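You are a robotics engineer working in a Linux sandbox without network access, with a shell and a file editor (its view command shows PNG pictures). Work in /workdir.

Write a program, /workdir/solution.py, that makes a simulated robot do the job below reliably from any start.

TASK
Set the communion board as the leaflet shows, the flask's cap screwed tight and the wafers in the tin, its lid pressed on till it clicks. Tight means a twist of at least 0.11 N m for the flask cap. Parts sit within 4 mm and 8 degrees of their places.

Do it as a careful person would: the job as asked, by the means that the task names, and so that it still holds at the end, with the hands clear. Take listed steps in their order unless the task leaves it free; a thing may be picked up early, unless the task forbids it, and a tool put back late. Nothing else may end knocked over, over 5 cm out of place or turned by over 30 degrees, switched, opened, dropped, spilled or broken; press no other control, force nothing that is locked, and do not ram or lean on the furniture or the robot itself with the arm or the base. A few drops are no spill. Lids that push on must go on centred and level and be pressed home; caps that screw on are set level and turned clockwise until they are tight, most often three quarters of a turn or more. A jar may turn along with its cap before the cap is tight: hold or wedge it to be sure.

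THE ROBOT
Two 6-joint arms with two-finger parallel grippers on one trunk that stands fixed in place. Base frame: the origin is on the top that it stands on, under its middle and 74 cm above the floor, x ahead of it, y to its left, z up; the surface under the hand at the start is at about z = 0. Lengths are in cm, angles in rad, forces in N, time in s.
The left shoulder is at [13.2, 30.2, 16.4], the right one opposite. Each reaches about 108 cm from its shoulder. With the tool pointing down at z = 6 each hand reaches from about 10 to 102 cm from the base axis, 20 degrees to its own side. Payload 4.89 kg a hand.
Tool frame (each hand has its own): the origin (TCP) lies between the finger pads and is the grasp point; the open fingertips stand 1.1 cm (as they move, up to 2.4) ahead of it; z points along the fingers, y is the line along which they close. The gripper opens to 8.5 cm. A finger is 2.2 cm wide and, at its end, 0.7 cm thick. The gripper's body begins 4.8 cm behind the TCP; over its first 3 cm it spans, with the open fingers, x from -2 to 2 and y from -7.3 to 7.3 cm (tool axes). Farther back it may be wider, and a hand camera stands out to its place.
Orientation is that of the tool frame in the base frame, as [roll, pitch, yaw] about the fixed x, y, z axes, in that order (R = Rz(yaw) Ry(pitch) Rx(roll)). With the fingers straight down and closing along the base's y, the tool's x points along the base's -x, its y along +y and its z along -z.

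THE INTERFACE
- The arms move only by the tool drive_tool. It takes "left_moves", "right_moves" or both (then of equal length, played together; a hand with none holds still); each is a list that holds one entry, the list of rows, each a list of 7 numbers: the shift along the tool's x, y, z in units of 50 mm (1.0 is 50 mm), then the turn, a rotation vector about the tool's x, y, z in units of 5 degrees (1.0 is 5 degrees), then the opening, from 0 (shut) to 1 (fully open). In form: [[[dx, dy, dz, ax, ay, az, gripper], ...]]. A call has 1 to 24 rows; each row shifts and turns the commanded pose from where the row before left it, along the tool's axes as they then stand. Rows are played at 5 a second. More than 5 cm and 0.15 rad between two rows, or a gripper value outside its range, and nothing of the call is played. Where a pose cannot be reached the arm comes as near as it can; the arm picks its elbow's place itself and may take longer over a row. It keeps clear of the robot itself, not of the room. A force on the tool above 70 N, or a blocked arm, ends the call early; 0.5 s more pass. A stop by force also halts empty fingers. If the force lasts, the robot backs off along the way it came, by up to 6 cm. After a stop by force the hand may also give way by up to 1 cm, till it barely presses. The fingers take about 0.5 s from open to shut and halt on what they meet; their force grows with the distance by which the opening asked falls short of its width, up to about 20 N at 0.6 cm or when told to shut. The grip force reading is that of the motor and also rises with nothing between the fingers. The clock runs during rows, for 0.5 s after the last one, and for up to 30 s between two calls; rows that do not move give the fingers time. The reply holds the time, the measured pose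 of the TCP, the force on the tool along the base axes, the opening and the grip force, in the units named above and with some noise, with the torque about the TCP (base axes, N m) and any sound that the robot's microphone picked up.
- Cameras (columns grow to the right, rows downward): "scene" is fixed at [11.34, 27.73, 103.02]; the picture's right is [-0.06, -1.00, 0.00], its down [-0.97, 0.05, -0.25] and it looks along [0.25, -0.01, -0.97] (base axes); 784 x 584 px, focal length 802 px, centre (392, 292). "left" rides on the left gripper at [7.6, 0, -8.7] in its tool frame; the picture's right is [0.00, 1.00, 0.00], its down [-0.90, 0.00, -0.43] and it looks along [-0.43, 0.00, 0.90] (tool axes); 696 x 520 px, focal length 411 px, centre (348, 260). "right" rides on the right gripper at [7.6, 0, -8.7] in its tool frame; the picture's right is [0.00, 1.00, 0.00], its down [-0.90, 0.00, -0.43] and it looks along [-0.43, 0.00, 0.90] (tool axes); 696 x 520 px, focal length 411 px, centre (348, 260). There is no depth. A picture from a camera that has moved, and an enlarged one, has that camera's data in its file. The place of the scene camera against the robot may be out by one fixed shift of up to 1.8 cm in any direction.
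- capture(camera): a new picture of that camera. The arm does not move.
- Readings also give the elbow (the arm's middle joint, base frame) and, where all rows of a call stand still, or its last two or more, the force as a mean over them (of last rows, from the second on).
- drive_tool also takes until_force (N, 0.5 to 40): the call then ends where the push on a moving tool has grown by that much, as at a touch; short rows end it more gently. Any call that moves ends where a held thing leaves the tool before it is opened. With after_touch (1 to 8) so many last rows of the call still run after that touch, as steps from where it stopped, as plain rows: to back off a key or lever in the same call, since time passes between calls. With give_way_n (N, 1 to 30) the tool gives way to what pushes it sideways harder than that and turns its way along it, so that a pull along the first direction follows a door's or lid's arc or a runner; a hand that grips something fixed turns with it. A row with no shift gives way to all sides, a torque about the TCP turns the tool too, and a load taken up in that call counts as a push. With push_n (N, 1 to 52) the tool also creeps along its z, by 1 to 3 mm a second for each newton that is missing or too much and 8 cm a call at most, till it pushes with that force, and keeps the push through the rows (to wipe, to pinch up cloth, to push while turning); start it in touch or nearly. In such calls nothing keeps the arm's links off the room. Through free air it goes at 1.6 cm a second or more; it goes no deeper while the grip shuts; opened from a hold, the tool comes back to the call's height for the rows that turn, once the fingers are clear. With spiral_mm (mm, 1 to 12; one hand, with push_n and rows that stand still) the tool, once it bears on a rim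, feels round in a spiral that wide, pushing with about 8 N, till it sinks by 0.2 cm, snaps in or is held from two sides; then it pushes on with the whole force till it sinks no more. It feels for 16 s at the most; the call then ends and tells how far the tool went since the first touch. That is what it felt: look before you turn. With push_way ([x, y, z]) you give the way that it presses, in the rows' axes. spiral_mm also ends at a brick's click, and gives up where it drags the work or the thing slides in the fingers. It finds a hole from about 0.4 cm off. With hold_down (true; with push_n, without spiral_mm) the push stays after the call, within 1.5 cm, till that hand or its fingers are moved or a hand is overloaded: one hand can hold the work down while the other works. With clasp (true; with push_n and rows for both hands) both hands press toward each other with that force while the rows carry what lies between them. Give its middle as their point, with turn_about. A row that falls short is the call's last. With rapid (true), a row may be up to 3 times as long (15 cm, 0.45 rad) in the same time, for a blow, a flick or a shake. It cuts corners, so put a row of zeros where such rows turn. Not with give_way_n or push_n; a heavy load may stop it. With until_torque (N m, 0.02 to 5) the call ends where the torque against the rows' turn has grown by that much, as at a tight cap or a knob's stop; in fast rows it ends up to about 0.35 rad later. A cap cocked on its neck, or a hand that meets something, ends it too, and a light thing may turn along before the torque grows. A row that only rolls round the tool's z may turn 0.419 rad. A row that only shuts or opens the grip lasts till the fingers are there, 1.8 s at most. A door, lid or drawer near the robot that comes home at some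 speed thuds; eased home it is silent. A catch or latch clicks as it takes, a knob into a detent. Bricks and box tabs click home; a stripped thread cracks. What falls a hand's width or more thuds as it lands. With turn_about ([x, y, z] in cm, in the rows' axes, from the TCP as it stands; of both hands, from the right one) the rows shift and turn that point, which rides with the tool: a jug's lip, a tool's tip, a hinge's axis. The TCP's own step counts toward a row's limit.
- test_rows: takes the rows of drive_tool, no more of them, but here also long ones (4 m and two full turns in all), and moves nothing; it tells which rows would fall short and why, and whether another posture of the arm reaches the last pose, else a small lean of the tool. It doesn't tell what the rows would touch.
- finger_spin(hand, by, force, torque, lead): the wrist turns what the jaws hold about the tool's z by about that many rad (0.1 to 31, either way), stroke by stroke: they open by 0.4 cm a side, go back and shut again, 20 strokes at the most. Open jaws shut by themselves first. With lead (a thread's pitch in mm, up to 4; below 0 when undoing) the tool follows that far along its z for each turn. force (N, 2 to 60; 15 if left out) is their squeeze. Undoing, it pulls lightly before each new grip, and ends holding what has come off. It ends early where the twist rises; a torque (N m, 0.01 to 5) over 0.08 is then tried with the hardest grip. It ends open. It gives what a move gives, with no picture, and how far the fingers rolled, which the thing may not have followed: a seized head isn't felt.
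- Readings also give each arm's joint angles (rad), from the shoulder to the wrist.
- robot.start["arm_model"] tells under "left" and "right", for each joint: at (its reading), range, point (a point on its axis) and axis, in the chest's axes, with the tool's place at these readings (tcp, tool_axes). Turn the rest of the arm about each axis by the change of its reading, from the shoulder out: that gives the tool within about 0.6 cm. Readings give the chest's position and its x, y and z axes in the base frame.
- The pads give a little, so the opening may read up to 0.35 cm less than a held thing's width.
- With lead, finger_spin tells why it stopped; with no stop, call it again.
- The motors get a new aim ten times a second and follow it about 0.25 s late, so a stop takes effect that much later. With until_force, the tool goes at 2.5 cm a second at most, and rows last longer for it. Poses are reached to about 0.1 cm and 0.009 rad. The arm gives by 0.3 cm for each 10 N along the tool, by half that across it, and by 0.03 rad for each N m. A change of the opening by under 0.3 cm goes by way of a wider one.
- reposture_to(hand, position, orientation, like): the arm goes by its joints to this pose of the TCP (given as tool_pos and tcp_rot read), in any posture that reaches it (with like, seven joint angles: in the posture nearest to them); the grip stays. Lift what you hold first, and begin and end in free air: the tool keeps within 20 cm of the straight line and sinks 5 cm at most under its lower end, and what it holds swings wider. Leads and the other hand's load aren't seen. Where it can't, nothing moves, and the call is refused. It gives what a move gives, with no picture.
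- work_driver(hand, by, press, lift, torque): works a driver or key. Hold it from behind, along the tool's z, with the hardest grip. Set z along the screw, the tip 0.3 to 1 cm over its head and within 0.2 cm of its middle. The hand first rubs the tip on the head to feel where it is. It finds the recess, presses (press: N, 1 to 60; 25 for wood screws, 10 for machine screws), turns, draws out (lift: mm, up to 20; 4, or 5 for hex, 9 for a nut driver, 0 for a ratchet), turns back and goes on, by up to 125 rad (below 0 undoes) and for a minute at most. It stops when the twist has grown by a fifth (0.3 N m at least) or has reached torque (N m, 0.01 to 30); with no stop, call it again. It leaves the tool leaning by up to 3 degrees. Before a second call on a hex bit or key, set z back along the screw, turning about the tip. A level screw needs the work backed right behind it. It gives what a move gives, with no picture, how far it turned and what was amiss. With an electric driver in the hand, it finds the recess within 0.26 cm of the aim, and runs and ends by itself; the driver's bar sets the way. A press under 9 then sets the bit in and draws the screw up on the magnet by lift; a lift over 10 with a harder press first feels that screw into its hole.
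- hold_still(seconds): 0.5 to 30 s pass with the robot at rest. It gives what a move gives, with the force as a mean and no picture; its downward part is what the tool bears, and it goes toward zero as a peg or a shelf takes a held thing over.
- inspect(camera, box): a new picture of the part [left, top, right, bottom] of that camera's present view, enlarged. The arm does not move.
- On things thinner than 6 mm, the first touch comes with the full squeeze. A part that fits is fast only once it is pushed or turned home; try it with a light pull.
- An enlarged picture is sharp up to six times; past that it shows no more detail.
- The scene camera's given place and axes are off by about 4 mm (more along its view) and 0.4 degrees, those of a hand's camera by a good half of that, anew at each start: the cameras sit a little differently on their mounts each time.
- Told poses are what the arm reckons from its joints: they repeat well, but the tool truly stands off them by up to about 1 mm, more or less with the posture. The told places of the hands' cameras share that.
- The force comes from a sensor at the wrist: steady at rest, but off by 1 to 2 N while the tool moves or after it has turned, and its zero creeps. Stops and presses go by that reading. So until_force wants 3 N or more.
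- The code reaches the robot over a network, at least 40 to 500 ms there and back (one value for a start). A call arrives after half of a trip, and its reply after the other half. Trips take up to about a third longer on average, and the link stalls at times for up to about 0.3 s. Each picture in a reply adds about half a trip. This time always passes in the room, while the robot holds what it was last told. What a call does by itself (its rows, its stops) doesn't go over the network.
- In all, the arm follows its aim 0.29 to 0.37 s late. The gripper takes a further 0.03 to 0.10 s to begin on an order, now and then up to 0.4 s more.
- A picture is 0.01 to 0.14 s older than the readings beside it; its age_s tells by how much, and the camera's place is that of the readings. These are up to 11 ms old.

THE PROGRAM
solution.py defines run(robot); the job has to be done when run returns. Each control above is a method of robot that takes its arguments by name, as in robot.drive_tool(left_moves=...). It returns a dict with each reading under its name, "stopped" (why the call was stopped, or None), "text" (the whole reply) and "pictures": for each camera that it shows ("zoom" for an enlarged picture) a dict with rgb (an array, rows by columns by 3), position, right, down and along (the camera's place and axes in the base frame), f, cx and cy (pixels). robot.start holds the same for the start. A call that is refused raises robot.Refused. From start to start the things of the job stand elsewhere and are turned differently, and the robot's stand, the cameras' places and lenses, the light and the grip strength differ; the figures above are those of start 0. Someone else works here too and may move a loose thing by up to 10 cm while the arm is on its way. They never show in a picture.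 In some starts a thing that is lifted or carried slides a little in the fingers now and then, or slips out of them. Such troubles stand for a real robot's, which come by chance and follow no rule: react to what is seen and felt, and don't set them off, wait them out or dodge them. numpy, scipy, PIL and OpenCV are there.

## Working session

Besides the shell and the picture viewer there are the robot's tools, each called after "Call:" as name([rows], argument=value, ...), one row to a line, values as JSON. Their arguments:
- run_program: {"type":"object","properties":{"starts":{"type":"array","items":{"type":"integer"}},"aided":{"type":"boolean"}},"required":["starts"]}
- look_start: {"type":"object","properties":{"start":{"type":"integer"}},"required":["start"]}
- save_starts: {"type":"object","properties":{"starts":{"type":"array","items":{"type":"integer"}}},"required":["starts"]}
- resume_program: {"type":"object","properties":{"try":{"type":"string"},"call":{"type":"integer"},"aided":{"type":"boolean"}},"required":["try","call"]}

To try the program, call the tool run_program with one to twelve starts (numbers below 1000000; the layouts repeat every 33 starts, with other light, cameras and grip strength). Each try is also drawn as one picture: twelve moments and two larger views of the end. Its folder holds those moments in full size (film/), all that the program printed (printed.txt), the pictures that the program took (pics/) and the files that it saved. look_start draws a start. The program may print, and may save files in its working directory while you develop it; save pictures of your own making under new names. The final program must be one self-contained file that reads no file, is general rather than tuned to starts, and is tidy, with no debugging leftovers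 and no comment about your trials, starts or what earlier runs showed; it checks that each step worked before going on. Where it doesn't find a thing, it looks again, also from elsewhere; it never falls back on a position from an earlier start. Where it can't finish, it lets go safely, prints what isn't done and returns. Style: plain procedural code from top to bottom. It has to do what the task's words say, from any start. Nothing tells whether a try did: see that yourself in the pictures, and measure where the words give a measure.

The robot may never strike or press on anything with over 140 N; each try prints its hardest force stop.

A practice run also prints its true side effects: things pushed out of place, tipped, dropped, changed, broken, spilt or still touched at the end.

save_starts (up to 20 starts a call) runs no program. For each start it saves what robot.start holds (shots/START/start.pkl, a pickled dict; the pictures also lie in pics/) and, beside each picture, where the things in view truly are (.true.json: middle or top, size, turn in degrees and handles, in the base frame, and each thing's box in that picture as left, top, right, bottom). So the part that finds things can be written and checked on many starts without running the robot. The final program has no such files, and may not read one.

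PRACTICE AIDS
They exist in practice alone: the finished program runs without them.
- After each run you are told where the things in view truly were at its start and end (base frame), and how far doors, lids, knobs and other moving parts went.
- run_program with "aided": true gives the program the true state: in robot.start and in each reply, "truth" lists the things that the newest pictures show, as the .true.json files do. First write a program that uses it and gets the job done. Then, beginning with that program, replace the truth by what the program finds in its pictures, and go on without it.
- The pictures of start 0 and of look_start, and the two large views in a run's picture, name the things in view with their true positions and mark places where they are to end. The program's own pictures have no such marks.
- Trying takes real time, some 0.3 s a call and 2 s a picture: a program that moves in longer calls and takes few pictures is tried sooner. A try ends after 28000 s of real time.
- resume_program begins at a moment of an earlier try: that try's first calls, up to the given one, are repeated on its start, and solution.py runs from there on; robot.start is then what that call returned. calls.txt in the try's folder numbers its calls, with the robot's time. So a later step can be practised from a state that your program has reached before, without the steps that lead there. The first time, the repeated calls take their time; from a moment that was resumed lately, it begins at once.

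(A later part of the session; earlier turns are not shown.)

Call:
run_program(starts=[2,3,4,8,12,14], aided=true)

```text
start 2: the program ran to its end; ended at 55 s after 40 calls; force stops 0; side effects: none; picture: runs/013_start2/film.png
truly, at the start (base frame, cm): communion board middle [30.2, 17.0, 1.2], turned -92.0 degrees; communion cup middle [47.3, 28.6, 1.9], turned 111.0 degrees; communion cup middle [43.4, 18.0, 1.9], turned -62.0 degrees; communion cup middle [44.6, 9.7, 1.9], turned -42.0 degrees; communion cup middle [42.7, 2.8, 1.9], turned -160.0 degrees; juice flask middle [32.9, 37.0, 3.9], turned 139.0 degrees; bread tin middle [44.2, 36.5, 1.5], turned 142.0 degrees; wafer pack middle [22.9, 52.1, 1.7], turned -34.0 degrees; footed plate middle [43.2, 45.1, 1.7], turned 104.0 degrees; brass cross middle [18.1, 31.5, 5.3], turned -83.0 degrees; flask cap middle [15.5, 19.0, 0.8], turned 144.0 degrees; tin lid middle [20.1, 44.3, 0.9], turned 123.0 degrees; ink cartridge middle [41.5, -7.2, 5.0], turned -90.0 degrees; ink cartridge middle [41.5, -12.8, 5.0], turned -90.0 degrees; cartridge block middle [41.5, -10.0, 1.4], turned -90.0 degrees; communion leaflet middle [61.9, 25.5, 13.3], turned -90.0 degrees
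truly, at the end (base frame, cm): communion board middle [30.2, 17.0, 1.2], turned -92.0 degrees; communion cup middle [47.3, 28.6, 1.9], turned 111.0 degrees; communion cup middle [43.4, 18.0, 1.9], turned -62.0 degrees; communion cup middle [44.6, 9.7, 1.9], turned -42.0 degrees; communion cup middle [42.7, 2.8, 1.9], turned -160.0 degrees; juice flask middle [32.9, 37.0, 3.9], turned 139.0 degrees; bread tin middle [44.2, 36.5, 1.5], turned 142.0 degrees; wafer pack middle [22.9, 52.1, 1.7], turned -34.0 degrees; footed plate middle [43.2, 45.1, 1.7], turned 104.0 degrees; brass cross middle [18.1, 31.5, 5.3], turned -83.0 degrees; flask cap middle [15.5, 19.0, 0.8], turned 144.0 degrees; tin lid middle [20.1, 44.3, 0.9], turned 123.0 degrees
plan right [40.   30.   31.    3.14  0.  ] 2.258973481940009 True
plan right [48.   26.   31.    1.57 -0.15] 2.3625693328162836 True

start 3: the program ran to its end; ended at 83 s after 63 calls; force stops 0; side effects: none; picture: runs/013_start3/film.png
truly, at the start (base frame, cm): communion board middle [22.1, 14.9, 1.2], turned 83.0 degrees; communion cup middle [34.1, 6.8, 1.9], turned -155.0 degrees; communion cup middle [4.4, 24.2, 1.9], turned 70.0 degrees; communion cup middle [39.6, 30.9, 1.9], turned 65.0 degrees; communion cup middle [44.7, 9.4, 1.9], turned -49.0 degrees; juice flask middle [17.8, 40.6, 3.9], turned 0.0 degrees; bread tin middle [26.9, 35.9, 1.5], turned -121.0 degrees; wafer pack middle [32.8, 44.0, 1.7], turned 7.0 degrees; footed plate middle [51.8, 52.7, 1.7], turned 94.0 degrees; brass cross middle [45.3, 18.0, 5.3], turned 159.0 degrees; flask cap middle [42.8, 41.7, 0.8], turned -135.0 degrees; tin lid middle [26.2, 50.4, 0.9], turned 0.0 degrees; marker leaflet middle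 [62.1, -18.0, 13.3], turned -90.0 degrees; oak plinth middle [21.5, 69.0, 2.2], turned -90.0 degrees; ledge bar middle [7.5, 69.0, 0.7], turned -88.0 degrees; thumb nut middle [0.3, 64.5, 0.8], turned 90.0 degrees
truly, at the end (base frame, cm): communion board middle [22.1, 14.9, 1.2], turned 83.0 degrees; communion cup middle [34.1, 6.8, 1.9], turned -155.0 degrees; communion cup middle [4.4, 24.2, 1.9], turned 70.0 degrees; communion cup middle [39.6, 30.9, 1.9], turned 65.0 degrees; communion cup middle [44.7, 9.4, 1.9], turned -49.0 degrees; juice flask middle [17.8, 40.6, 3.9], turned 0.0 degrees; bread tin middle [26.9, 35.9, 1.5], turned -121.0 degrees; wafer pack middle [32.8, 44.0, 1.7], turned 7.0 degrees; footed plate middle [51.8, 52.7, 1.7], turned 94.0 degrees; brass cross middle [45.3, 18.0, 5.3], turned 159.0 degrees; flask cap middle [42.8, 41.7, 0.8], turned -135.0 degrees; tin lid middle [26.2, 50.4, 0.9], turned 0.0 degrees; filling stand middle [29.0, -9.0, 1.9], turned -90.0 degrees; ink cartridge middle [41.5, -7.2, 5.0], turned -90.0 degrees; cartridge block middle [41.5, -10.0, 1.4], turned -90.0 degrees; ink cartridge middle [41.5, -12.8, 5.0], turned -90.0 degrees

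start 4: the program ran to its end; ended at 47 s after 38 calls; force stops 0; side effects: none; picture: runs/013_start4/film.png
truly, at the start (base frame, cm): communion board middle [31.0, 16.0, 1.2], turned -88.0 degrees; communion cup middle [54.4, 53.2, 1.9], turned 58.0 degrees; communion cup middle [28.6, 33.5, 1.9], turned 74.0 degrees; communion cup middle [46.9, 9.6, 1.9], turned -11.0 degrees; communion cup middle [44.1, 21.9, 1.9], turned -63.0 degrees; juice flask middle [42.9, 30.5, 3.9], turned -164.0 degrees; bread tin middle [4.7, 27.7, 1.5], turned 36.0 degrees; wafer pack middle [47.3, 15.0, 1.7], turned 97.0 degrees; footed plate middle [37.7, 43.4, 1.7], turned 145.0 degrees; flask cap middle [17.4, 26.5, 0.8], turned -75.0 degrees; tin lid middle [17.4, 14.8, 0.9], turned 78.0 degrees; ink cartridge middle [41.5, -7.2, 5.0], turned -90.0 degrees; notched side middle [24.1, 94.0, 7.6], turned -90.0 degrees; communion leaflet middle [62.0, 27.0, 13.3], turned -90.0 degrees; bible stand leaflet middle [45.4, 81.0, 13.3], turned -90.0 degrees; notched side middle [24.1, 88.0, 7.6], turned -90.0 degrees
truly, at the end (base frame, cm): communion board middle [31.0, 16.0, 1.2], turned -88.0 degrees; communion cup middle [54.4, 53.2, 1.9], turned 58.0 degrees; communion cup middle [28.6, 33.5, 1.9], turned 74.0 degrees; communion cup middle [46.9, 9.6, 1.9], turned -11.0 degrees; communion cup middle [44.1, 21.9, 1.9], turned -63.0 degrees; juice flask middle [42.9, 30.5, 3.9], turned -164.0 degrees; bread tin middle [4.7, 27.7, 1.5], turned 36.0 degrees; wafer pack middle [47.3, 15.0, 1.7], turned 97.0 degrees; footed plate middle [37.7, 43.4, 1.7], turned 145.0 degrees; flask cap middle [17.4, 26.5, 0.8], turned -75.0 degrees; tin lid middle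 [17.4, 14.8, 0.9], turned 78.0 degrees
plan right [30.   33.   31.    2.   -0.15] 2.5178960217503707 False

start 8: the program ran to its end; ended at 73 s after 61 calls; force stops 0; side effects: none; picture: runs/013_start8/film.png
truly, at the start (base frame, cm): communion board middle [21.6, 20.0, 1.2], turned 1.0 degrees; communion cup middle [47.7, 30.2, 1.9], turned -125.0 degrees; communion cup middle [39.4, 7.5, 1.9], turned -156.0 degrees; communion cup middle [41.1, 13.6, 1.9], turned 41.0 degrees; juice flask middle [36.4, 32.6, 3.9], turned 172.0 degrees; bread tin middle [18.8, 34.3, 1.5], turned -46.0 degrees; wafer pack middle [17.2, 54.1, 1.7], turned 147.0 degrees; footed plate middle [40.6, 56.9, 1.7], turned 113.0 degrees; brass cross middle [43.5, 37.2, 5.3], turned 4.0 degrees; flask cap middle [39.3, 19.1, 0.8], turned -170.0 degrees; marker leaflet middle [61.9, -13.0, 13.3], turned -90.0 degrees; bible stand leaflet middle [45.4, 86.0, 13.3], turned -90.0 degrees; notched side middle [24.1, 93.0, 7.6], turned -90.0 degrees; ink cartridge middle [41.5, -2.2, 5.0], turned -90.0 degrees; ink cartridge middle [41.5, -7.8, 5.0], turned -90.0 degrees; notched side middle [24.1, 99.0, 7.6], turned -90.0 degrees
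truly, at the end (base frame, cm): communion board middle [21.6, 20.0, 1.2], turned 1.0 degrees; communion cup middle [24.2, 52.5, 1.9], turned 71.0 degrees; communion cup middle [47.7, 30.2, 1.9], turned -125.0 degrees; communion cup middle [39.4, 7.5, 1.9], turned -156.0 degrees; communion cup middle [41.1, 13.6, 1.9], turned 41.0 degrees; juice flask middle [36.4, 32.6, 3.9], turned 172.0 degrees; bread tin middle [18.8, 34.3, 1.5], turned -46.0 degrees; wafer pack middle [17.2, 54.1, 1.7], turned 147.0 degrees; footed plate middle [40.6, 56.9, 1.7], turned 113.0 degrees; brass cross middle [43.5, 37.2, 5.3], turned 4.0 degrees; flask cap middle [39.3, 19.1, 0.8], turned -170.0 degrees; tin lid middle [31.5, 43.9, 0.9], turned -40.0 degrees; filling stand middle [29.0, -4.0, 1.9], turned -90.0 degrees; ink cartridge middle [41.5, -2.2, 5.0], turned -90.0 degrees; cartridge block middle [41.5, -5.0, 1.4], turned -90.0 degrees; ink cartridge middle [41.5, -7.8, 5.0], turned -90.0 degrees
plan right [30.   33.   31.    2.   -0.15] 2.5116051606011816 False

start 12: the program ran to its end; ended at 81 s after 61 calls; force stops 0; side effects: none; picture: runs/013_start12/film.png
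truly, at the start (base frame, cm): communion board middle [19.5, 9.7, 1.2], turned 113.0 degrees; communion cup middle [29.6, 44.0, 1.9], turned -156.0 degrees; communion cup middle [35.9, 38.2, 1.9], turned -44.0 degrees; communion cup middle [35.9, 11.8, 1.9], turned -103.0 degrees; communion cup middle [40.7, 5.7, 1.9], turned -143.0 degrees; juice flask middle [29.1, 35.2, 3.9], turned 105.0 degrees; bread tin middle [20.2, 43.1, 1.5], turned 134.0 degrees; wafer pack middle [11.5, 31.4, 1.7], turned -39.0 degrees; footed plate middle [41.7, 46.7, 1.7], turned -159.0 degrees; brass cross middle [31.4, 27.6, 5.3], turned 136.0 degrees; flask cap middle [40.9, 18.0, 0.8], turned -144.0 degrees; tin lid middle [19.3, 31.3, 0.9], turned 173.0 degrees; marker leaflet middle [56.9, -23.0, 13.3], turned -90.0 degrees; bible stand leaflet middle [40.4, 76.0, 13.3], turned -90.0 degrees; marker cap middle [40.5, -27.0, 1.7], turned 90.0 degrees; notched side middle [19.1, 83.0, 7.6], turned -90.0 degrees
truly, at the end (base frame, cm): communion board middle [19.5, 9.7, 1.2], turned 113.0 degrees; communion cup middle [29.6, 44.0, 1.9], turned -156.0 degrees; communion cup middle [35.9, 38.2, 1.9], turned -44.0 degrees; communion cup middle [35.9, 11.8, 1.9], turned -103.0 degrees; communion cup middle [40.7, 5.7, 1.9], turned -143.0 degrees; juice flask middle [29.1, 35.2, 3.9], turned 105.0 degrees; bread tin middle [20.2, 43.1, 1.5], turned 134.0 degrees; wafer pack middle [11.5, 31.4, 1.7], turned -39.0 degrees; footed plate middle [41.7, 46.7, 1.7], turned -159.0 degrees; brass cross middle [31.4, 27.6, 5.3], turned 136.0 degrees; flask cap middle [40.9, 18.0, 0.8], turned -144.0 degrees; tin lid middle [19.3, 31.3, 0.9], turned 173.0 degrees; filling stand middle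 [24.0, -14.0, 1.9], turned -90.0 degrees; ink cartridge middle [36.5, -12.2, 5.0], turned -90.0 degrees; cartridge block middle [36.5, -15.0, 1.4], turned -90.0 degrees; ink cartridge middle [36.5, -17.8, 5.0], turned -90.0 degrees
plan right [30.   33.   31.    2.   -0.15] 2.97796371213727 False

start 14: the program ran to its end; ended at 75 s after 61 calls; force stops 0; side effects: none; picture: runs/013_start14/film.png
truly, at the start (base frame, cm): communion board middle [20.4, 10.8, 1.2], turned 174.0 degrees; communion cup middle [46.5, 26.2, 1.9], turned -180.0 degrees; communion cup middle [23.2, 23.9, 1.9], turned -137.0 degrees; communion cup middle [44.0, 39.7, 1.9], turned -137.0 degrees; communion cup middle [42.6, 1.2, 1.9], turned -68.0 degrees; juice flask middle [41.1, 12.0, 3.9], turned 86.0 degrees; bread tin middle [33.7, 28.7, 1.5], turned 25.0 degrees; wafer pack middle [41.0, 28.1, 1.7], turned 178.0 degrees; footed plate middle [50.1, 52.5, 1.7], turned 16.0 degrees; brass cross middle [41.4, 49.4, 5.3], turned -75.0 degrees; flask cap middle [14.3, 34.0, 0.8], turned -135.0 degrees; tin lid middle [34.5, 40.9, 0.9], turned -32.0 degrees; bible stand leaflet middle [45.4, 81.0, 13.3], turned -90.0 degrees; notched side middle [24.1, 88.0, 7.6], turned -90.0 degrees; notched side middle [24.1, 94.0, 7.6], turned -90.0 degrees; ink cartridge middle [41.5, -7.2, 5.0], turned -90.0 degrees
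truly, at the end (base frame, cm): communion board middle [20.4, 10.8, 1.2], turned 174.0 degrees; communion cup middle [46.5, 26.2, 1.9], turned -180.0 degrees; communion cup middle [23.2, 23.9, 1.9], turned -137.0 degrees; communion cup middle [44.0, 39.7, 1.9], turned -137.0 degrees; communion cup middle [42.6, 1.2, 1.9], turned -68.0 degrees; juice flask middle [41.1, 12.0, 3.9], turned 86.0 degrees; bread tin middle [33.7, 28.7, 1.5], turned 25.0 degrees; wafer pack middle [41.0, 28.1, 1.7], turned 178.0 degrees; footed plate middle [50.1, 52.5, 1.7], turned 16.0 degrees; brass cross middle [41.4, 49.4, 5.3], turned -75.0 degrees; flask cap middle [14.3, 34.0, 0.8], turned -135.0 degrees; tin lid middle [34.5, 40.9, 0.9], turned -32.0 degrees; filling stand middle [29.0, -9.0, 1.9], turned -90.0 degrees; ink cartridge middle [41.5, -7.2, 5.0], turned -90.0 degrees; cartridge block middle [41.5, -10.0, 1.4], turned -90.0 degrees; ink cartridge middle [41.5, -12.8, 5.0], turned -90.0 degrees
plan right [30.   33.   31.    2.   -0.15] 2.5777134801161043 False
```

```bash
cd /workdir && ls && cat src/1_head.py src/2_arm.py
```

```text
dev
pics
runs
shots
solution.py
src
start0
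tmp
"""Set the communion board in the leaflet's order: flask, cap, tin, wafers, lid, cross, plate, cups.

Lengths are in cm and angles in rad.  A pose is [x, y, z, yaw, tilt]: the frame is turned by yaw
about the vertical and then leans by tilt about its own y axis, so that y stays level.  A part's
frame sits under its foot with z along its axis.  A hand's frame sits at the TCP with z pointing
back up the fingers and y along the line on which they close.  All that is known about the work
cell is kept in one dict, `cell`.
"""
import cv2
import numpy as np
from scipy import ndimage
from scipy.optimize import least_squares
from scipy.spatial.transform import Rotation

# ---------------------------------------------------------------- the robot

SIDE = {"left": 1, "right": -1}
OTHER = {"left": "right", "right": "left"}
UP = np.array([0.0, 0.0, 1.0])
TOOL_TO_HAND = np.diag([-1.0, 1.0, -1.0])
UPPER_ARM, FOREARM, WRIST_OFFSET, WRIST_LINK, TOOL_LENGTH = 42.5, 39.2, 13.4, 10.0, 24.2
WIDE_OPEN = 8.5
ROLL_LIMIT = 2.95
SELF_MARGIN = 3.0
# The trunk as capsules: one end, other end, radius.
TRUNK = [((0, 0, 0), (0, 0, 12), 3.5), ((-8, 0, 16), (3, 0, 16), 1.5), ((0, 0, 17), (-16, 0, 70), 1.5),
         ((-18, 0, 72), (-10, 0, 76), 8.0)]

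# ---------------------------------------------------------------- the kit

BOARD_HALF = np.array([12.5, 6.75])
BOARD_TOP, RECESS_FLOOR, CHAMFER = 2.4, 0.8, 0.12


class Setback(Exception):
    """A step did not work out; it may be tried again."""


# ---------------------------------------------------------------- geometry

def wrap(angle):
    return (angle + np.pi) % (2 * np.pi) - np.pi


def axes_of(pose):
    """The rotation matrix of a pose, or of each of many."""
    pose = np.asarray(pose, float)
    c, s, ct, st = np.cos(pose[..., 3]), np.sin(pose[..., 3]), np.cos(pose[..., 4]), np.sin(pose[..., 4])
    columns = [[c * ct, s * ct, -st], [-s, c, 0 * c], [c * st, s * st, ct]]
    return np.stack([np.stack(column, -1) for column in columns], -1)


def placed(pose, points):
    """Points of a frame in base coordinates, for one pose or for many."""
    pose = np.asarray(pose, float)
    return np.asarray(points, float) @ np.swapaxes(axes_of(pose), -1, -2) + pose[..., None, :3]


def raised(pose, by):
    return np.asarray(pose, float) + [0, 0, by, 0, 0]


def beads(start, end, radius, count):
    """A capsule as a row of balls [x, y, z, radius]."""
    centres = np.linspace(*np.broadcast_arrays(start, end), count, axis=-2)
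    return np.concatenate([centres, np.full(centres.shape[:-1] + (1,), radius)], -1)


def ball_gap(one, two):
    """The least distance between two sets of balls."""
    apart = np.linalg.norm(one[..., :, None, :3] - two[..., None, :, :3], axis=-1)
    return (apart - one[..., :, None, 3] - two[..., None, :, 3]).min(axis=(-1, -2))


# ---------------------------------------------------------------- model of the arms

def tip_ahead(gap):
    """How far the fingertips stand ahead of the TCP; they swing forward as they close."""
    return 2.45 - 5.715 * (1 - np.sqrt(1 - (gap / 11.43 - 0.087) ** 2))


def hand_balls(gap):
    """The gripper and its camera as balls in the hand's frame."""
    tip, half = -tip_ahead(gap), gap / 2
    links = [(0.73, half + 0.35, tip + 0.37, 0.37), (0.0, half + 0.35, tip + 0.37, 0.37),
             (0.6, half + 0.5, tip + 1.3, 0.5), (0.5, half + 0.7, tip + 2.5, 0.7),
             (0.7, half + 1.3, tip + 4.0, 0.8), (0.7, half + 2.4, tip + 5.2, 0.8),
             (0.7, 4.0 + 0.3 * gap, 5.0 + 0.2 * gap, 0.9), (0.7, 5.5 + 0.1 * gap, 7.3 + 0.2 * gap, 0.9),
             (1.2, half + 1.0, tip + 4.9, 0.8), (1.2, half / 2 + 1.3, tip + 7.2, 0.8)]
    fingers = [(a * x, b * y, z, r) for x, y, z, r in links for a in (-1, 1) for b in (-1, 1)]
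    body = [(0, -1.5, 6.8, 2.0), (0, 1.5, 6.8, 2.0), (0, 0, 10.8, 4.0), (0, 0, 14.0, 4.0),
            (-8.0, 0, 9.7, 2.1), (-5.0, 0, 10.6, 1.4)]
    return np.array(fingers + body)


def carried(poses, balls):
    """Balls of a frame in base coordinates, for each pose."""
    centres = placed(poses, balls[:, :3])
    return np.concatenate([centres, np.broadcast_to(balls[:, 3:], centres.shape[:-1] + (1,))], -1)


def posture(cell, hand, poses):
    """Solve the arm, elbow up, for many poses: its main angles and its links as balls."""
    side, base = SIDE[hand], cell["base"][hand]
    axes = axes_of(poses)
    back = axes[:, :, 2]
    wrist = poses[:, :3] + TOOL_LENGTH * back
    span = np.hypot(*(wrist - base)[:, :2].T)
    heading = np.arctan2(wrist[:, 1] - base[1], wrist[:, 0] - base[0])
    heading = wrap(heading + side * np.arcsin(WRIST_OFFSET / np.maximum(span, WRIST_OFFSET)))
    ahead = np.stack([np.cos(heading), np.sin(heading), 0 * heading], -1)
    aside = side * np.cross(ahead, UP)
    link = side * np.cross(back, aside)
    bend = np.linalg.norm(link, axis=1)
    link /= np.maximum(bend, 1e-6)[:, None]
    knuckle = wrist - WRIST_LINK * link
    out, high = ((knuckle - base) * ahead).sum(1), knuckle[:, 2] - base[2]
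    fold = np.arccos(np.clip((out ** 2 + high ** 2 - UPPER_ARM ** 2 - FOREARM ** 2) / (2 * UPPER_ARM * FOREARM), -1, 1))
    lift = np.arctan2(out, high) - np.arctan2(FOREARM * np.sin(fold), UPPER_ARM + FOREARM * np.cos(fold))
    roll = np.arctan2((np.cross(link, axes[:, :, 0]) * back).sum(1), (link * axes[:, :, 0]).sum(1))
    elbow = base + UPPER_ARM * (np.sin(lift)[:, None] * ahead + np.cos(lift)[:, None] * UP)
    foot = base + 0 * ahead
    return {
        "ok": (span > WRIST_OFFSET + 4) & (fold > 0.3) & (fold < 2.76) & (bend > 0.35) & (abs(roll) < ROLL_LIMIT),
        "heading": heading, "roll": roll,
        "column": np.concatenate([beads(foot - 15 * UP, foot - 11 * UP, 7.0, 2),
                                  beads(foot - 7 * UP, foot + 2 * UP, 6.0, 3)], 1),
        "shoulder": beads(base + 3.8 * aside, base + 15.8 * aside, 6.0, 5),
        "upper": np.concatenate([beads(base + 13.8 * aside, elbow + 13.8 * aside, 5.0, 9),
                                 beads(elbow + 2.7 * aside, elbow + 14.7 * aside, 5.5, 3)], 1),
        "fore": beads(elbow + 0.7 * aside, knuckle - 12.7 * aside, 3.8, 9),
        "wrist": np.concatenate([beads(knuckle - 14.7 * aside, knuckle - 4 * aside, 4.0, 4),
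                                 beads(knuckle - link, wrist + link, 4.0, 4),
                                 beads(wrist + 2 * back, wrist - 7 * back, 4.0, 3)], 1),
    }


def links_of(arm, *names):
    return np.concatenate([arm[name] for name in names], 1)


def unwound(cell, hand, poses):
    """The same poses, each yaw taken on the turn that lies within the wrist's travel."""
    poses = np.array(poses, float, ndmin=2)
    arm = posture(cell, hand, poses)
    middle = arm["heading"] + arm["roll"]
    poses[:, 3] = middle + wrap(poses[:, 3] - middle)
    return poses


def self_clearance(cell, hand, poses, gap, other_pose):
    """For each pose, how far the arm keeps from the rest of the robot; negative if out of reach."""
    arm = posture(cell, hand, poses)
    gripper = carried(poses, hand_balls(gap))
    other = posture(cell, OTHER[hand], other_pose[None])
    fixed = np.concatenate([links_of(other, "column", "shoulder", "upper", "fore", "wrist")[0],
                            carried(other_pose, np.array([[0, 0, 3, 6.0], [-2, 0, 10, 8.0]])),
                            *[beads(a, b, r, int(np.linalg.norm(np.subtract(a, b)) / 4) + 2) for a, b, r in TRUNK]])
    outer = np.concatenate([arm["wrist"], gripper], 1)
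    room = np.minimum.reduce([ball_gap(outer, links_of(arm, "column", "shoulder", "upper")),
                              ball_gap(gripper, arm["fore"]),
                              ball_gap(np.concatenate([outer, links_of(arm, "upper", "fore")], 1), fixed)])
    return np.where(arm["ok"], room, -9.0)


def park_pose(cell, hand, heading):
    """The hand held high above everything, the arm facing this way."""
    pose = [*cell["base"][hand][:2], 0, heading, 0]
    return np.array([*placed(pose, [[33, -SIDE[hand] * WRIST_OFFSET, 64]])[0], heading, 0])


# ---------------------------------------------------------------- driving the arms

def hand_frame(cell, hand):
    reading = cell["reading"]
    axes = Rotation.from_euler("xyz", reading[hand + "_tcp_rot"]).as_matrix() @ TOOL_TO_HAND
    return np.array(reading[hand + "_tool_pos"], float), axes


def hand_pose(cell, hand):
    position, axes = hand_frame(cell, hand)
    yaw, tilt = np.arctan2(-axes[0, 1], axes[1, 1]), np.arctan2(-axes[2, 0], axes[2, 2])
    joints = cell["reading"][hand + "_joint angles"]
    middle = SIDE[hand] * (joints[-1] - joints[0])
    return np.array([*position, middle + wrap(yaw - middle), tilt])


def heading_of(cell, hand):
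    return -SIDE[hand] * cell["reading"][hand + "_joint angles"][0]


def finger_gap(cell, hand):
    return cell["reading"][hand + "_finger_gap"]


def steps_to(start, goal, step=4.0, turn=0.135):
    """Evenly spaced poses from start (left out) to goal."""
    change = np.asarray(goal, float) - start
    count = int(np.ceil(max(np.linalg.norm(change[:3]) / step, np.linalg.norm(change[3:]) / turn, 1)))
    return list(np.linspace(start, goal, count + 1)[1:])


def rows_through(cell, hand, poses):
    """Rows that take the hand from where it is measured to be through these poses."""
    position, axes = hand_frame(cell, hand)
    axes, rows = axes @ TOOL_TO_HAND, []
    for pose in poses:
        goal = axes_of(pose) @ TOOL_TO_HAND
        shift, turn = axes.T @ (pose[:3] - position), Rotation.from_matrix(axes.T @ goal).as_rotvec(degrees=True)
        rows.append([*shift / 5, *turn / 5])
        position, axes = pose[:3], goal
    return rows


def moves_for(cell, hand, rows):
    opening = min(1.0, cell["gap"][hand] / WIDE_OPEN)
    return {hand + "_moves": [[[float(value) for value in (*row, opening)] for row in rows]]}


def play(cell, hand, rows=(), rest=0, **options):
    """Play rows and then some that stand still.  Returns why the motion was stopped, or None."""
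    rows = list(rows) + [[0] * 6] * rest
    for first in range(0, len(rows), 24):
        try:
            reply = cell["robot"].drive_tool(**moves_for(cell, hand, rows[first:first + 24]), **options)
        except cell["robot"].Refused as refusal:
            raise Setback(f"a move was refused ({refusal})") from None
        cell["reading"] = reply
        cell["heard"] += str(reply.get("heard") or "")
        if reply["stopped"]:
            return reply["stopped"]
        if "out of reach" in reply["text"]:
            raise Setback(f"the {hand} arm fell short of a pose")
    return None


def move(cell, hand, goal, step=4.0, rest=1, **options):
    """Go straight to a pose."""
    return play(cell, hand, rows_through(cell, hand, steps_to(hand_pose(cell, hand), goal, step)), rest, **options)


def move_exactly(cell, hand, goal):
    """Go straight to a pose nearby and take out what the joints' slack leaves over."""
    for _ in range(3):
        position, axes = hand_frame(cell, hand)
        if np.linalg.norm(position - goal[:3]) < 0.035 and np.abs(axes - axes_of(goal)).max() < 0.004:
            return
        if move(cell, hand, goal, step=2.0):
            raise Setback("a short move was stopped")


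def set_gap(cell, hand, gap):
    cell["gap"][hand] = min(gap, WIDE_OPEN)
    play(cell, hand, rest=3)


def robot_agrees(cell, hand, poses):
    """Ask the robot whether it can go through these poses."""
    picks = np.unique(np.linspace(len(poses) - 1, 0, 24).round().astype(int))
    rows = rows_through(cell, hand, [poses[index] for index in picks])
    try:
        return "fall short" not in cell["robot"].test_rows(**moves_for(cell, hand, rows))["text"]
    except cell["robot"].Refused:
        return False
```

```bash
cd /workdir && cat dev/collect.py && cat tmp/u.py tmp/mont.py && cat dev/xlib.py && ls runs runs/013_start3 runs/013_start3/pics tmp
```

```text
import pickle
def go(cell,hand,goal):
    goal=unwound(cell,hand,goal)[0]; start=hand_pose(cell,hand); b=cell['base'][hand][:2]
    n=len(steps_to(start,goal,3.3)); P=np.linspace(start,goal,n+1)
    pol=np.linspace(*[[np.hypot(*(p[:2]-b)),np.arctan2(*(p[:2]-b)[::-1])] for p in(start,goal)],n+1)
    P[:,:2]=b+pol[:,:1]*np.stack([np.cos(pol[:,1]),np.sin(pol[:,1])],1)
    c=self_clearance(cell,hand,P,8.5,hand_pose(cell,OTHER[hand])).min(); a=robot_agrees(cell,hand,P[1:])
    if c<3 or not a: print('plan',hand,goal,c,a)
    if not a: return False
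    s=play(cell,hand,rows_through(cell,hand,P[1:]),rest=2)
    if s: print(s)
    return True
def run(robot):
    st=robot.start
    cell=dict(robot=robot,reading=st,heard='',gap={h:8.5 for h in SIDE},base={h:np.add(st['arm_model'][h]['point'][0],st['chest position']) for h in SIDE})
    D=[];T={}
    def snap(cam,tag):
        r=robot.capture(camera=cam); p=dict(r['pictures'][cam]); p.update(cam=cam,tag=tag,reading={k:v for k,v in cell['reading'].items() if k not in('pictures','truth','text')}); p.pop('rgb'); D.append(p)
        for t in r['truth']: T[t['name'],tuple(t['centre'])]=t
    go(cell,'left',park_pose(cell,'left',heading_of(cell,'left')))
    p=hand_pose(cell,'right'); p[2]=38; go(cell,'right',p)
    snap('left','park')
    for i,v in enumerate([(50,0,32,1.57,0),(30,-4,32,1.57,0),(16,8,32,1.57,0),(28,20,32,1.57,0),(30,33,31,2.0,-.15),(40,30,31,3.14,0),(48,26,31,1.57,-.15)]):
        if go(cell,'right',np.array(v,float)): snap('right','survey')
    b=[t for t in T.values() if 'board' in t['name']][-1]; cr=[t for t in T.values() if 'cross' in t['name']]
    def calib(h):
        hd=posture(cell,h,np.array([[*b['centre'][:2],15,0,0]]))['heading'][0]
        for a,z in((-2.1,16),(0,13.5),(2.1,16)):
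            if go(cell,h,np.array([*b['centre'][:2],z,hd+a,0])): snap(h,'calib')
    calib('right')
    go(cell,'right',np.array([30,0,30,1.57,0])); go(cell,'right',park_pose(cell,'right',.3)); snap('scene','survey')
    if cr and np.hypot(*(cr[-1]['centre'][:2]-cell['base']['left'][:2]))>23:
        for v in [(36,52,32,0,0),(54,50,32,0.,0),(36,46,32,-2.2,0),(38,34,32,-2.6,0)]:
            if go(cell,'left',np.array(v,float)): snap('left','survey')
        go(cell,'left',np.array([35,20,25,-1.57,0])); calib('left')
    pickle.dump((D,list(T.values())),open('data.pkl','wb'))
import json, numpy as np, cv2, pickle, glob, os
from PIL import Image
def load(f):
    f=f[:-4] if f.endswith('.png') else f
    p={k:(np.array(v) if isinstance(v,list) else v) for k,v in json.load(open(f+'.json')).items()}
    p['rgb']=np.array(Image.open(f+'.png').convert('RGB')); return p
def axes(p):
    u,s,v=np.linalg.svd(np.array([p['right'],p['down'],p['along']]).T); return u@v
def proj(p,P):
    q=(np.asarray(P)-p['position'])@axes(p)
    return np.stack([p['f']*q[...,0]/q[...,2]+p['cx']-.5,p['f']*q[...,1]/q[...,2]+p['cy']-.5],-1)
def back(p,uv,z):
    uv=np.asarray(uv,float)
    d=np.stack([(uv[...,0]+.5-p['cx'])/p['f'],(uv[...,1]+.5-p['cy'])/p['f'],np.ones(uv.shape[:-1])],-1)@axes(p).T
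    return p['position']+d*((z-p['position'][2])/d[...,2])[...,None]
def save(f,im): Image.fromarray(np.clip(im,0,255).astype(np.uint8)).save(f)
import sys
from PIL import Image,ImageDraw
# mont.py out cols scale rot files...
out,cols,sc,rot=sys.argv[1],int(sys.argv[2]),float(sys.argv[3]),int(sys.argv[4]); fs=sys.argv[5:]
ims=[Image.open(f).convert('RGB').rotate(rot) for f in fs]
w,h=int(696*sc),int(520*sc)
W=Image.new('RGB',(w*cols,h*((len(ims)+cols-1)//cols)))
for i,(im,f) in enumerate(zip(ims,fs)):
    k=min(w/im.width,h/im.height); im=im.resize((int(im.width*k),int(im.height*k)),Image.LANCZOS); ImageDraw.Draw(im).text((2,2),f.split('/')[-1][:-4],fill=(255,255,0))
    W.paste(im,(w*(i%cols),h*(i//cols)))
W.save(out)
import numpy as np, pickle, time
from scipy.spatial.transform import Rotation as Rot
np.set_printoptions(precision=3,suppress=True,linewidth=200)
def pose(r,h):
    return np.array(r[h+'_tool_pos'],float), Rot.from_euler('xyz',r[h+'_tcp_rot']).as_matrix()
def down(yaw,tilt=0):
    return Rot.from_euler('z',yaw).as_matrix()@np.diag([-1.,1,-1])@Rot.from_euler('y',tilt).as_matrix()
S={}
def init(robot):
    S['robot']=robot; S['r']=robot.start
    for h in('left','right'):
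        S[h]=pose(robot.start,h); S[h+'g']=min(1,robot.start[h+'_finger_gap']/8.5)
STD=('tool_pos','tcp_rot','ft_force','torque','finger_gap','grasp_force','joint angles','elbow')
def rep(h,r,tag=''):
    p,R=pose(r,h)
    ex={k:v for k,v in r.items() if not k.endswith(STD) and k not in('text','truth','pictures','time_s','chest position','chest axes') and 'joints allow' not in k and 'mean force' not in k and 'stopped in' not in k and v is not None}
    print(tag,r['time_s'],h[0],p,'yaw %.2f'%np.arctan2(-R[1,0],-R[0,0]),'F',r[h+'_ft_force'],'T',r[h+'_torque'],'g',r[h+'_finger_gap'],r[h+'_grasp_force'],str(ex).replace("; the commanded pose now lies on the row's line, as far along as the tool got",'') if ex else '')
def rows_to(h,p,R,g,step=4.5,ang=.14):
    p0,R0=pose(S['r'],h)
    rv=Rot.from_matrix(R0.T@R).as_rotvec()
    n=int(max(1,np.ceil(np.linalg.norm(p-p0)/step),np.ceil(np.linalg.norm(rv)/ang)))
    rows=[];Rc=R0
    for i in range(n):
        rows.append([float(a) for a in list(Rc.T@(p-p0)/n/5)+list(np.degrees(rv/n)/5)+[g]]); Rc=Rc@Rot.from_rotvec(rv/n).as_matrix()
    return rows
def move(h,p=None,R=None,g=None,step=4.5,ang=.14,still=0,tag='',d=None,**kw):
    p=np.array(S[h][0] if p is None else p,float); R=S[h][1] if R is None else R
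    if d is not None: p=p+d
    g=S[h+'g'] if g is None else g
    rows=rows_to(h,p,R,g,step,ang)+[[0,0,0,0,0,0,g]]*still
    for i in range(0,len(rows),24):
        r=S['robot'].drive_tool(**{h+'_moves':[rows[i:i+24]]},**kw); S['r']=r
        if r['stopped']: break
    S[h]=(p,R); S[h+'g']=g
    if tag is not None: rep(h,r,tag)
    if r['stopped'] or 'push_n' in kw: S[h]=pose(r,h)
    return r
def hold(h,t=.5):
    r=S['robot'].hold_still(seconds=t); S['r']=r; rep(h,r,'  hold'); return r

def tip(gap): return 2.42-5.715*(1-np.sqrt(1-(gap/11.43-.087)**2))
def fine(h,p=None,R=None,**kw):
    move(h,p,R,still=2,tag=None,**kw); return move(h,still=1,tag=None)
def grip(h,g,tag='grip'):
    r=S['robot'].drive_tool(**{h+'_moves':[[[0,0,0,0,0,0,g]]*3]}); S['r']=r; S[h+'g']=g; rep(h,r,tag); return r
def call(name,h,**kw):
    r=getattr(S['robot'],name)(**kw); S['r']=r; S[h]=pose(r,h); rep(h,r,name); return r
def cap(h,box=None):
    S['robot'].capture(camera=h)
    if box: S['robot'].inspect(camera=h,box=box)
def pick(h,xy,yaw,dia,z,up=12):
    fine(h,[*xy,15],down(yaw),g=min(1,(dia+2)/8.5)); cap(h)
    fine(h,[*xy,z+tip(dia)],step=2); cap(h,[198,150,498,450])
    grip(h,0); cap(h,[198,150,498,450])
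    move(h,[*xy,up],step=2,still=2,tag='lift'); cap(h,[198,150,498,450])
runs:
003_start0
004_start0
005_start0
006_start0
007_start0
008_start0
009_start0
010_start0
011_start0
012_start0
013_start12
013_start14
013_start2
013_start3
013_start4
013_start8

runs/013_start3:
calls.txt
data.pkl
film
film.png
pics
printed.txt
solution.py

runs/013_start3/pics:
000_left.json
000_left.png
000_right.json
000_right.png
000_scene.json
000_scene.png
006_left.json
006_left.png
009_right.json
009_right.png
013_right.json
013_right.png
016_right.json
016_right.png
020_right.json
020_right.png
023_right.json
023_right.png
027_right.json
027_right.png
030_right.json
030_right.png
034_right.json
034_right.png
037_right.json
037_right.png
041_right.json
041_right.png
048_scene.json
048_scene.png
051_left.json
051_left.png
055_left.json
055_left.png
059_left.json
059_left.png
062_left.json
062_left.png
068_left.json
068_left.png
072_left.json
072_left.png
075_left.json
075_left.png

tmp:
a.png
allt.pkl
b.png
g0.png
g1.png
g2.png
g3.png
g4.png
g5.png
k.py
lay.png
lay.py
lst.py
m1.py
m2.py
m3.py
mont.py
u.py
```

```bash
cd /workdir && python3 tmp/mont.py tmp/a.png 3 0.75 0 runs/013_start3/pics/0{00_scene,09_right,13_right,16_right,20_right,23_right,27_right,30_right,48_scene}.png; python3 tmp/mont.py tmp/b.png 3 0.75 0 runs/013_start3/pics/0{34_right,37_right,41_right,51_left,55_left,59_left,62_left,06_left,00_left}.png; cat runs/013_start3/calls.txt | head -80 | cut -c1-150
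```

```text
1 0.1 s test_rows
2 4.0 s drive_tool
3 4.1 s test_rows
4 6.1 s drive_tool
5 6.3 s capture
6 6.6 s test_rows
7 10.1 s drive_tool
8 10.3 s capture
9 10.6 s test_rows
10 13.1 s drive_tool
11 13.3 s capture
12 13.6 s test_rows
13 15.9 s drive_tool
14 16.1 s capture
15 16.4 s test_rows
16 18.8 s drive_tool
17 18.9 s capture
18 19.2 s test_rows
19 21.3 s drive_tool
20 21.5 s capture
21 21.8 s test_rows
22 24.7 s drive_tool
23 24.9 s capture
24 25.2 s test_rows
25 28.7 s drive_tool
26 28.9 s capture
27 29.2 s test_rows
28 34.4 s drive_tool
29 34.5 s capture
30 34.8 s test_rows
31 39.2 s drive_tool
32 39.4 s capture
33 39.7 s test_rows
34 44.1 s drive_tool
35 44.3 s capture
36 44.5 s test_rows
37 48.1 s drive_tool
38 48.3 s test_rows
39 51.9 s drive_tool
40 52.0 s capture
41 52.3 s test_rows
42 56.3 s drive_tool
43 56.4 s capture
44 56.7 s test_rows
45 59.2 s drive_tool
46 59.4 s capture
47 59.6 s test_rows
48 64.2 s drive_tool
49 64.4 s capture
50 64.7 s test_rows
51 66.7 s drive_tool
52 66.8 s capture
53 67.1 s test_rows
54 69.9 s drive_tool
55 70.0 s test_rows
56 73.0 s drive_tool
57 73.2 s capture
58 73.5 s test_rows
59 77.9 s drive_tool
60 78.1 s capture
61 78.3 s test_rows
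62 82.7 s drive_tool
63 82.8 s capture
```

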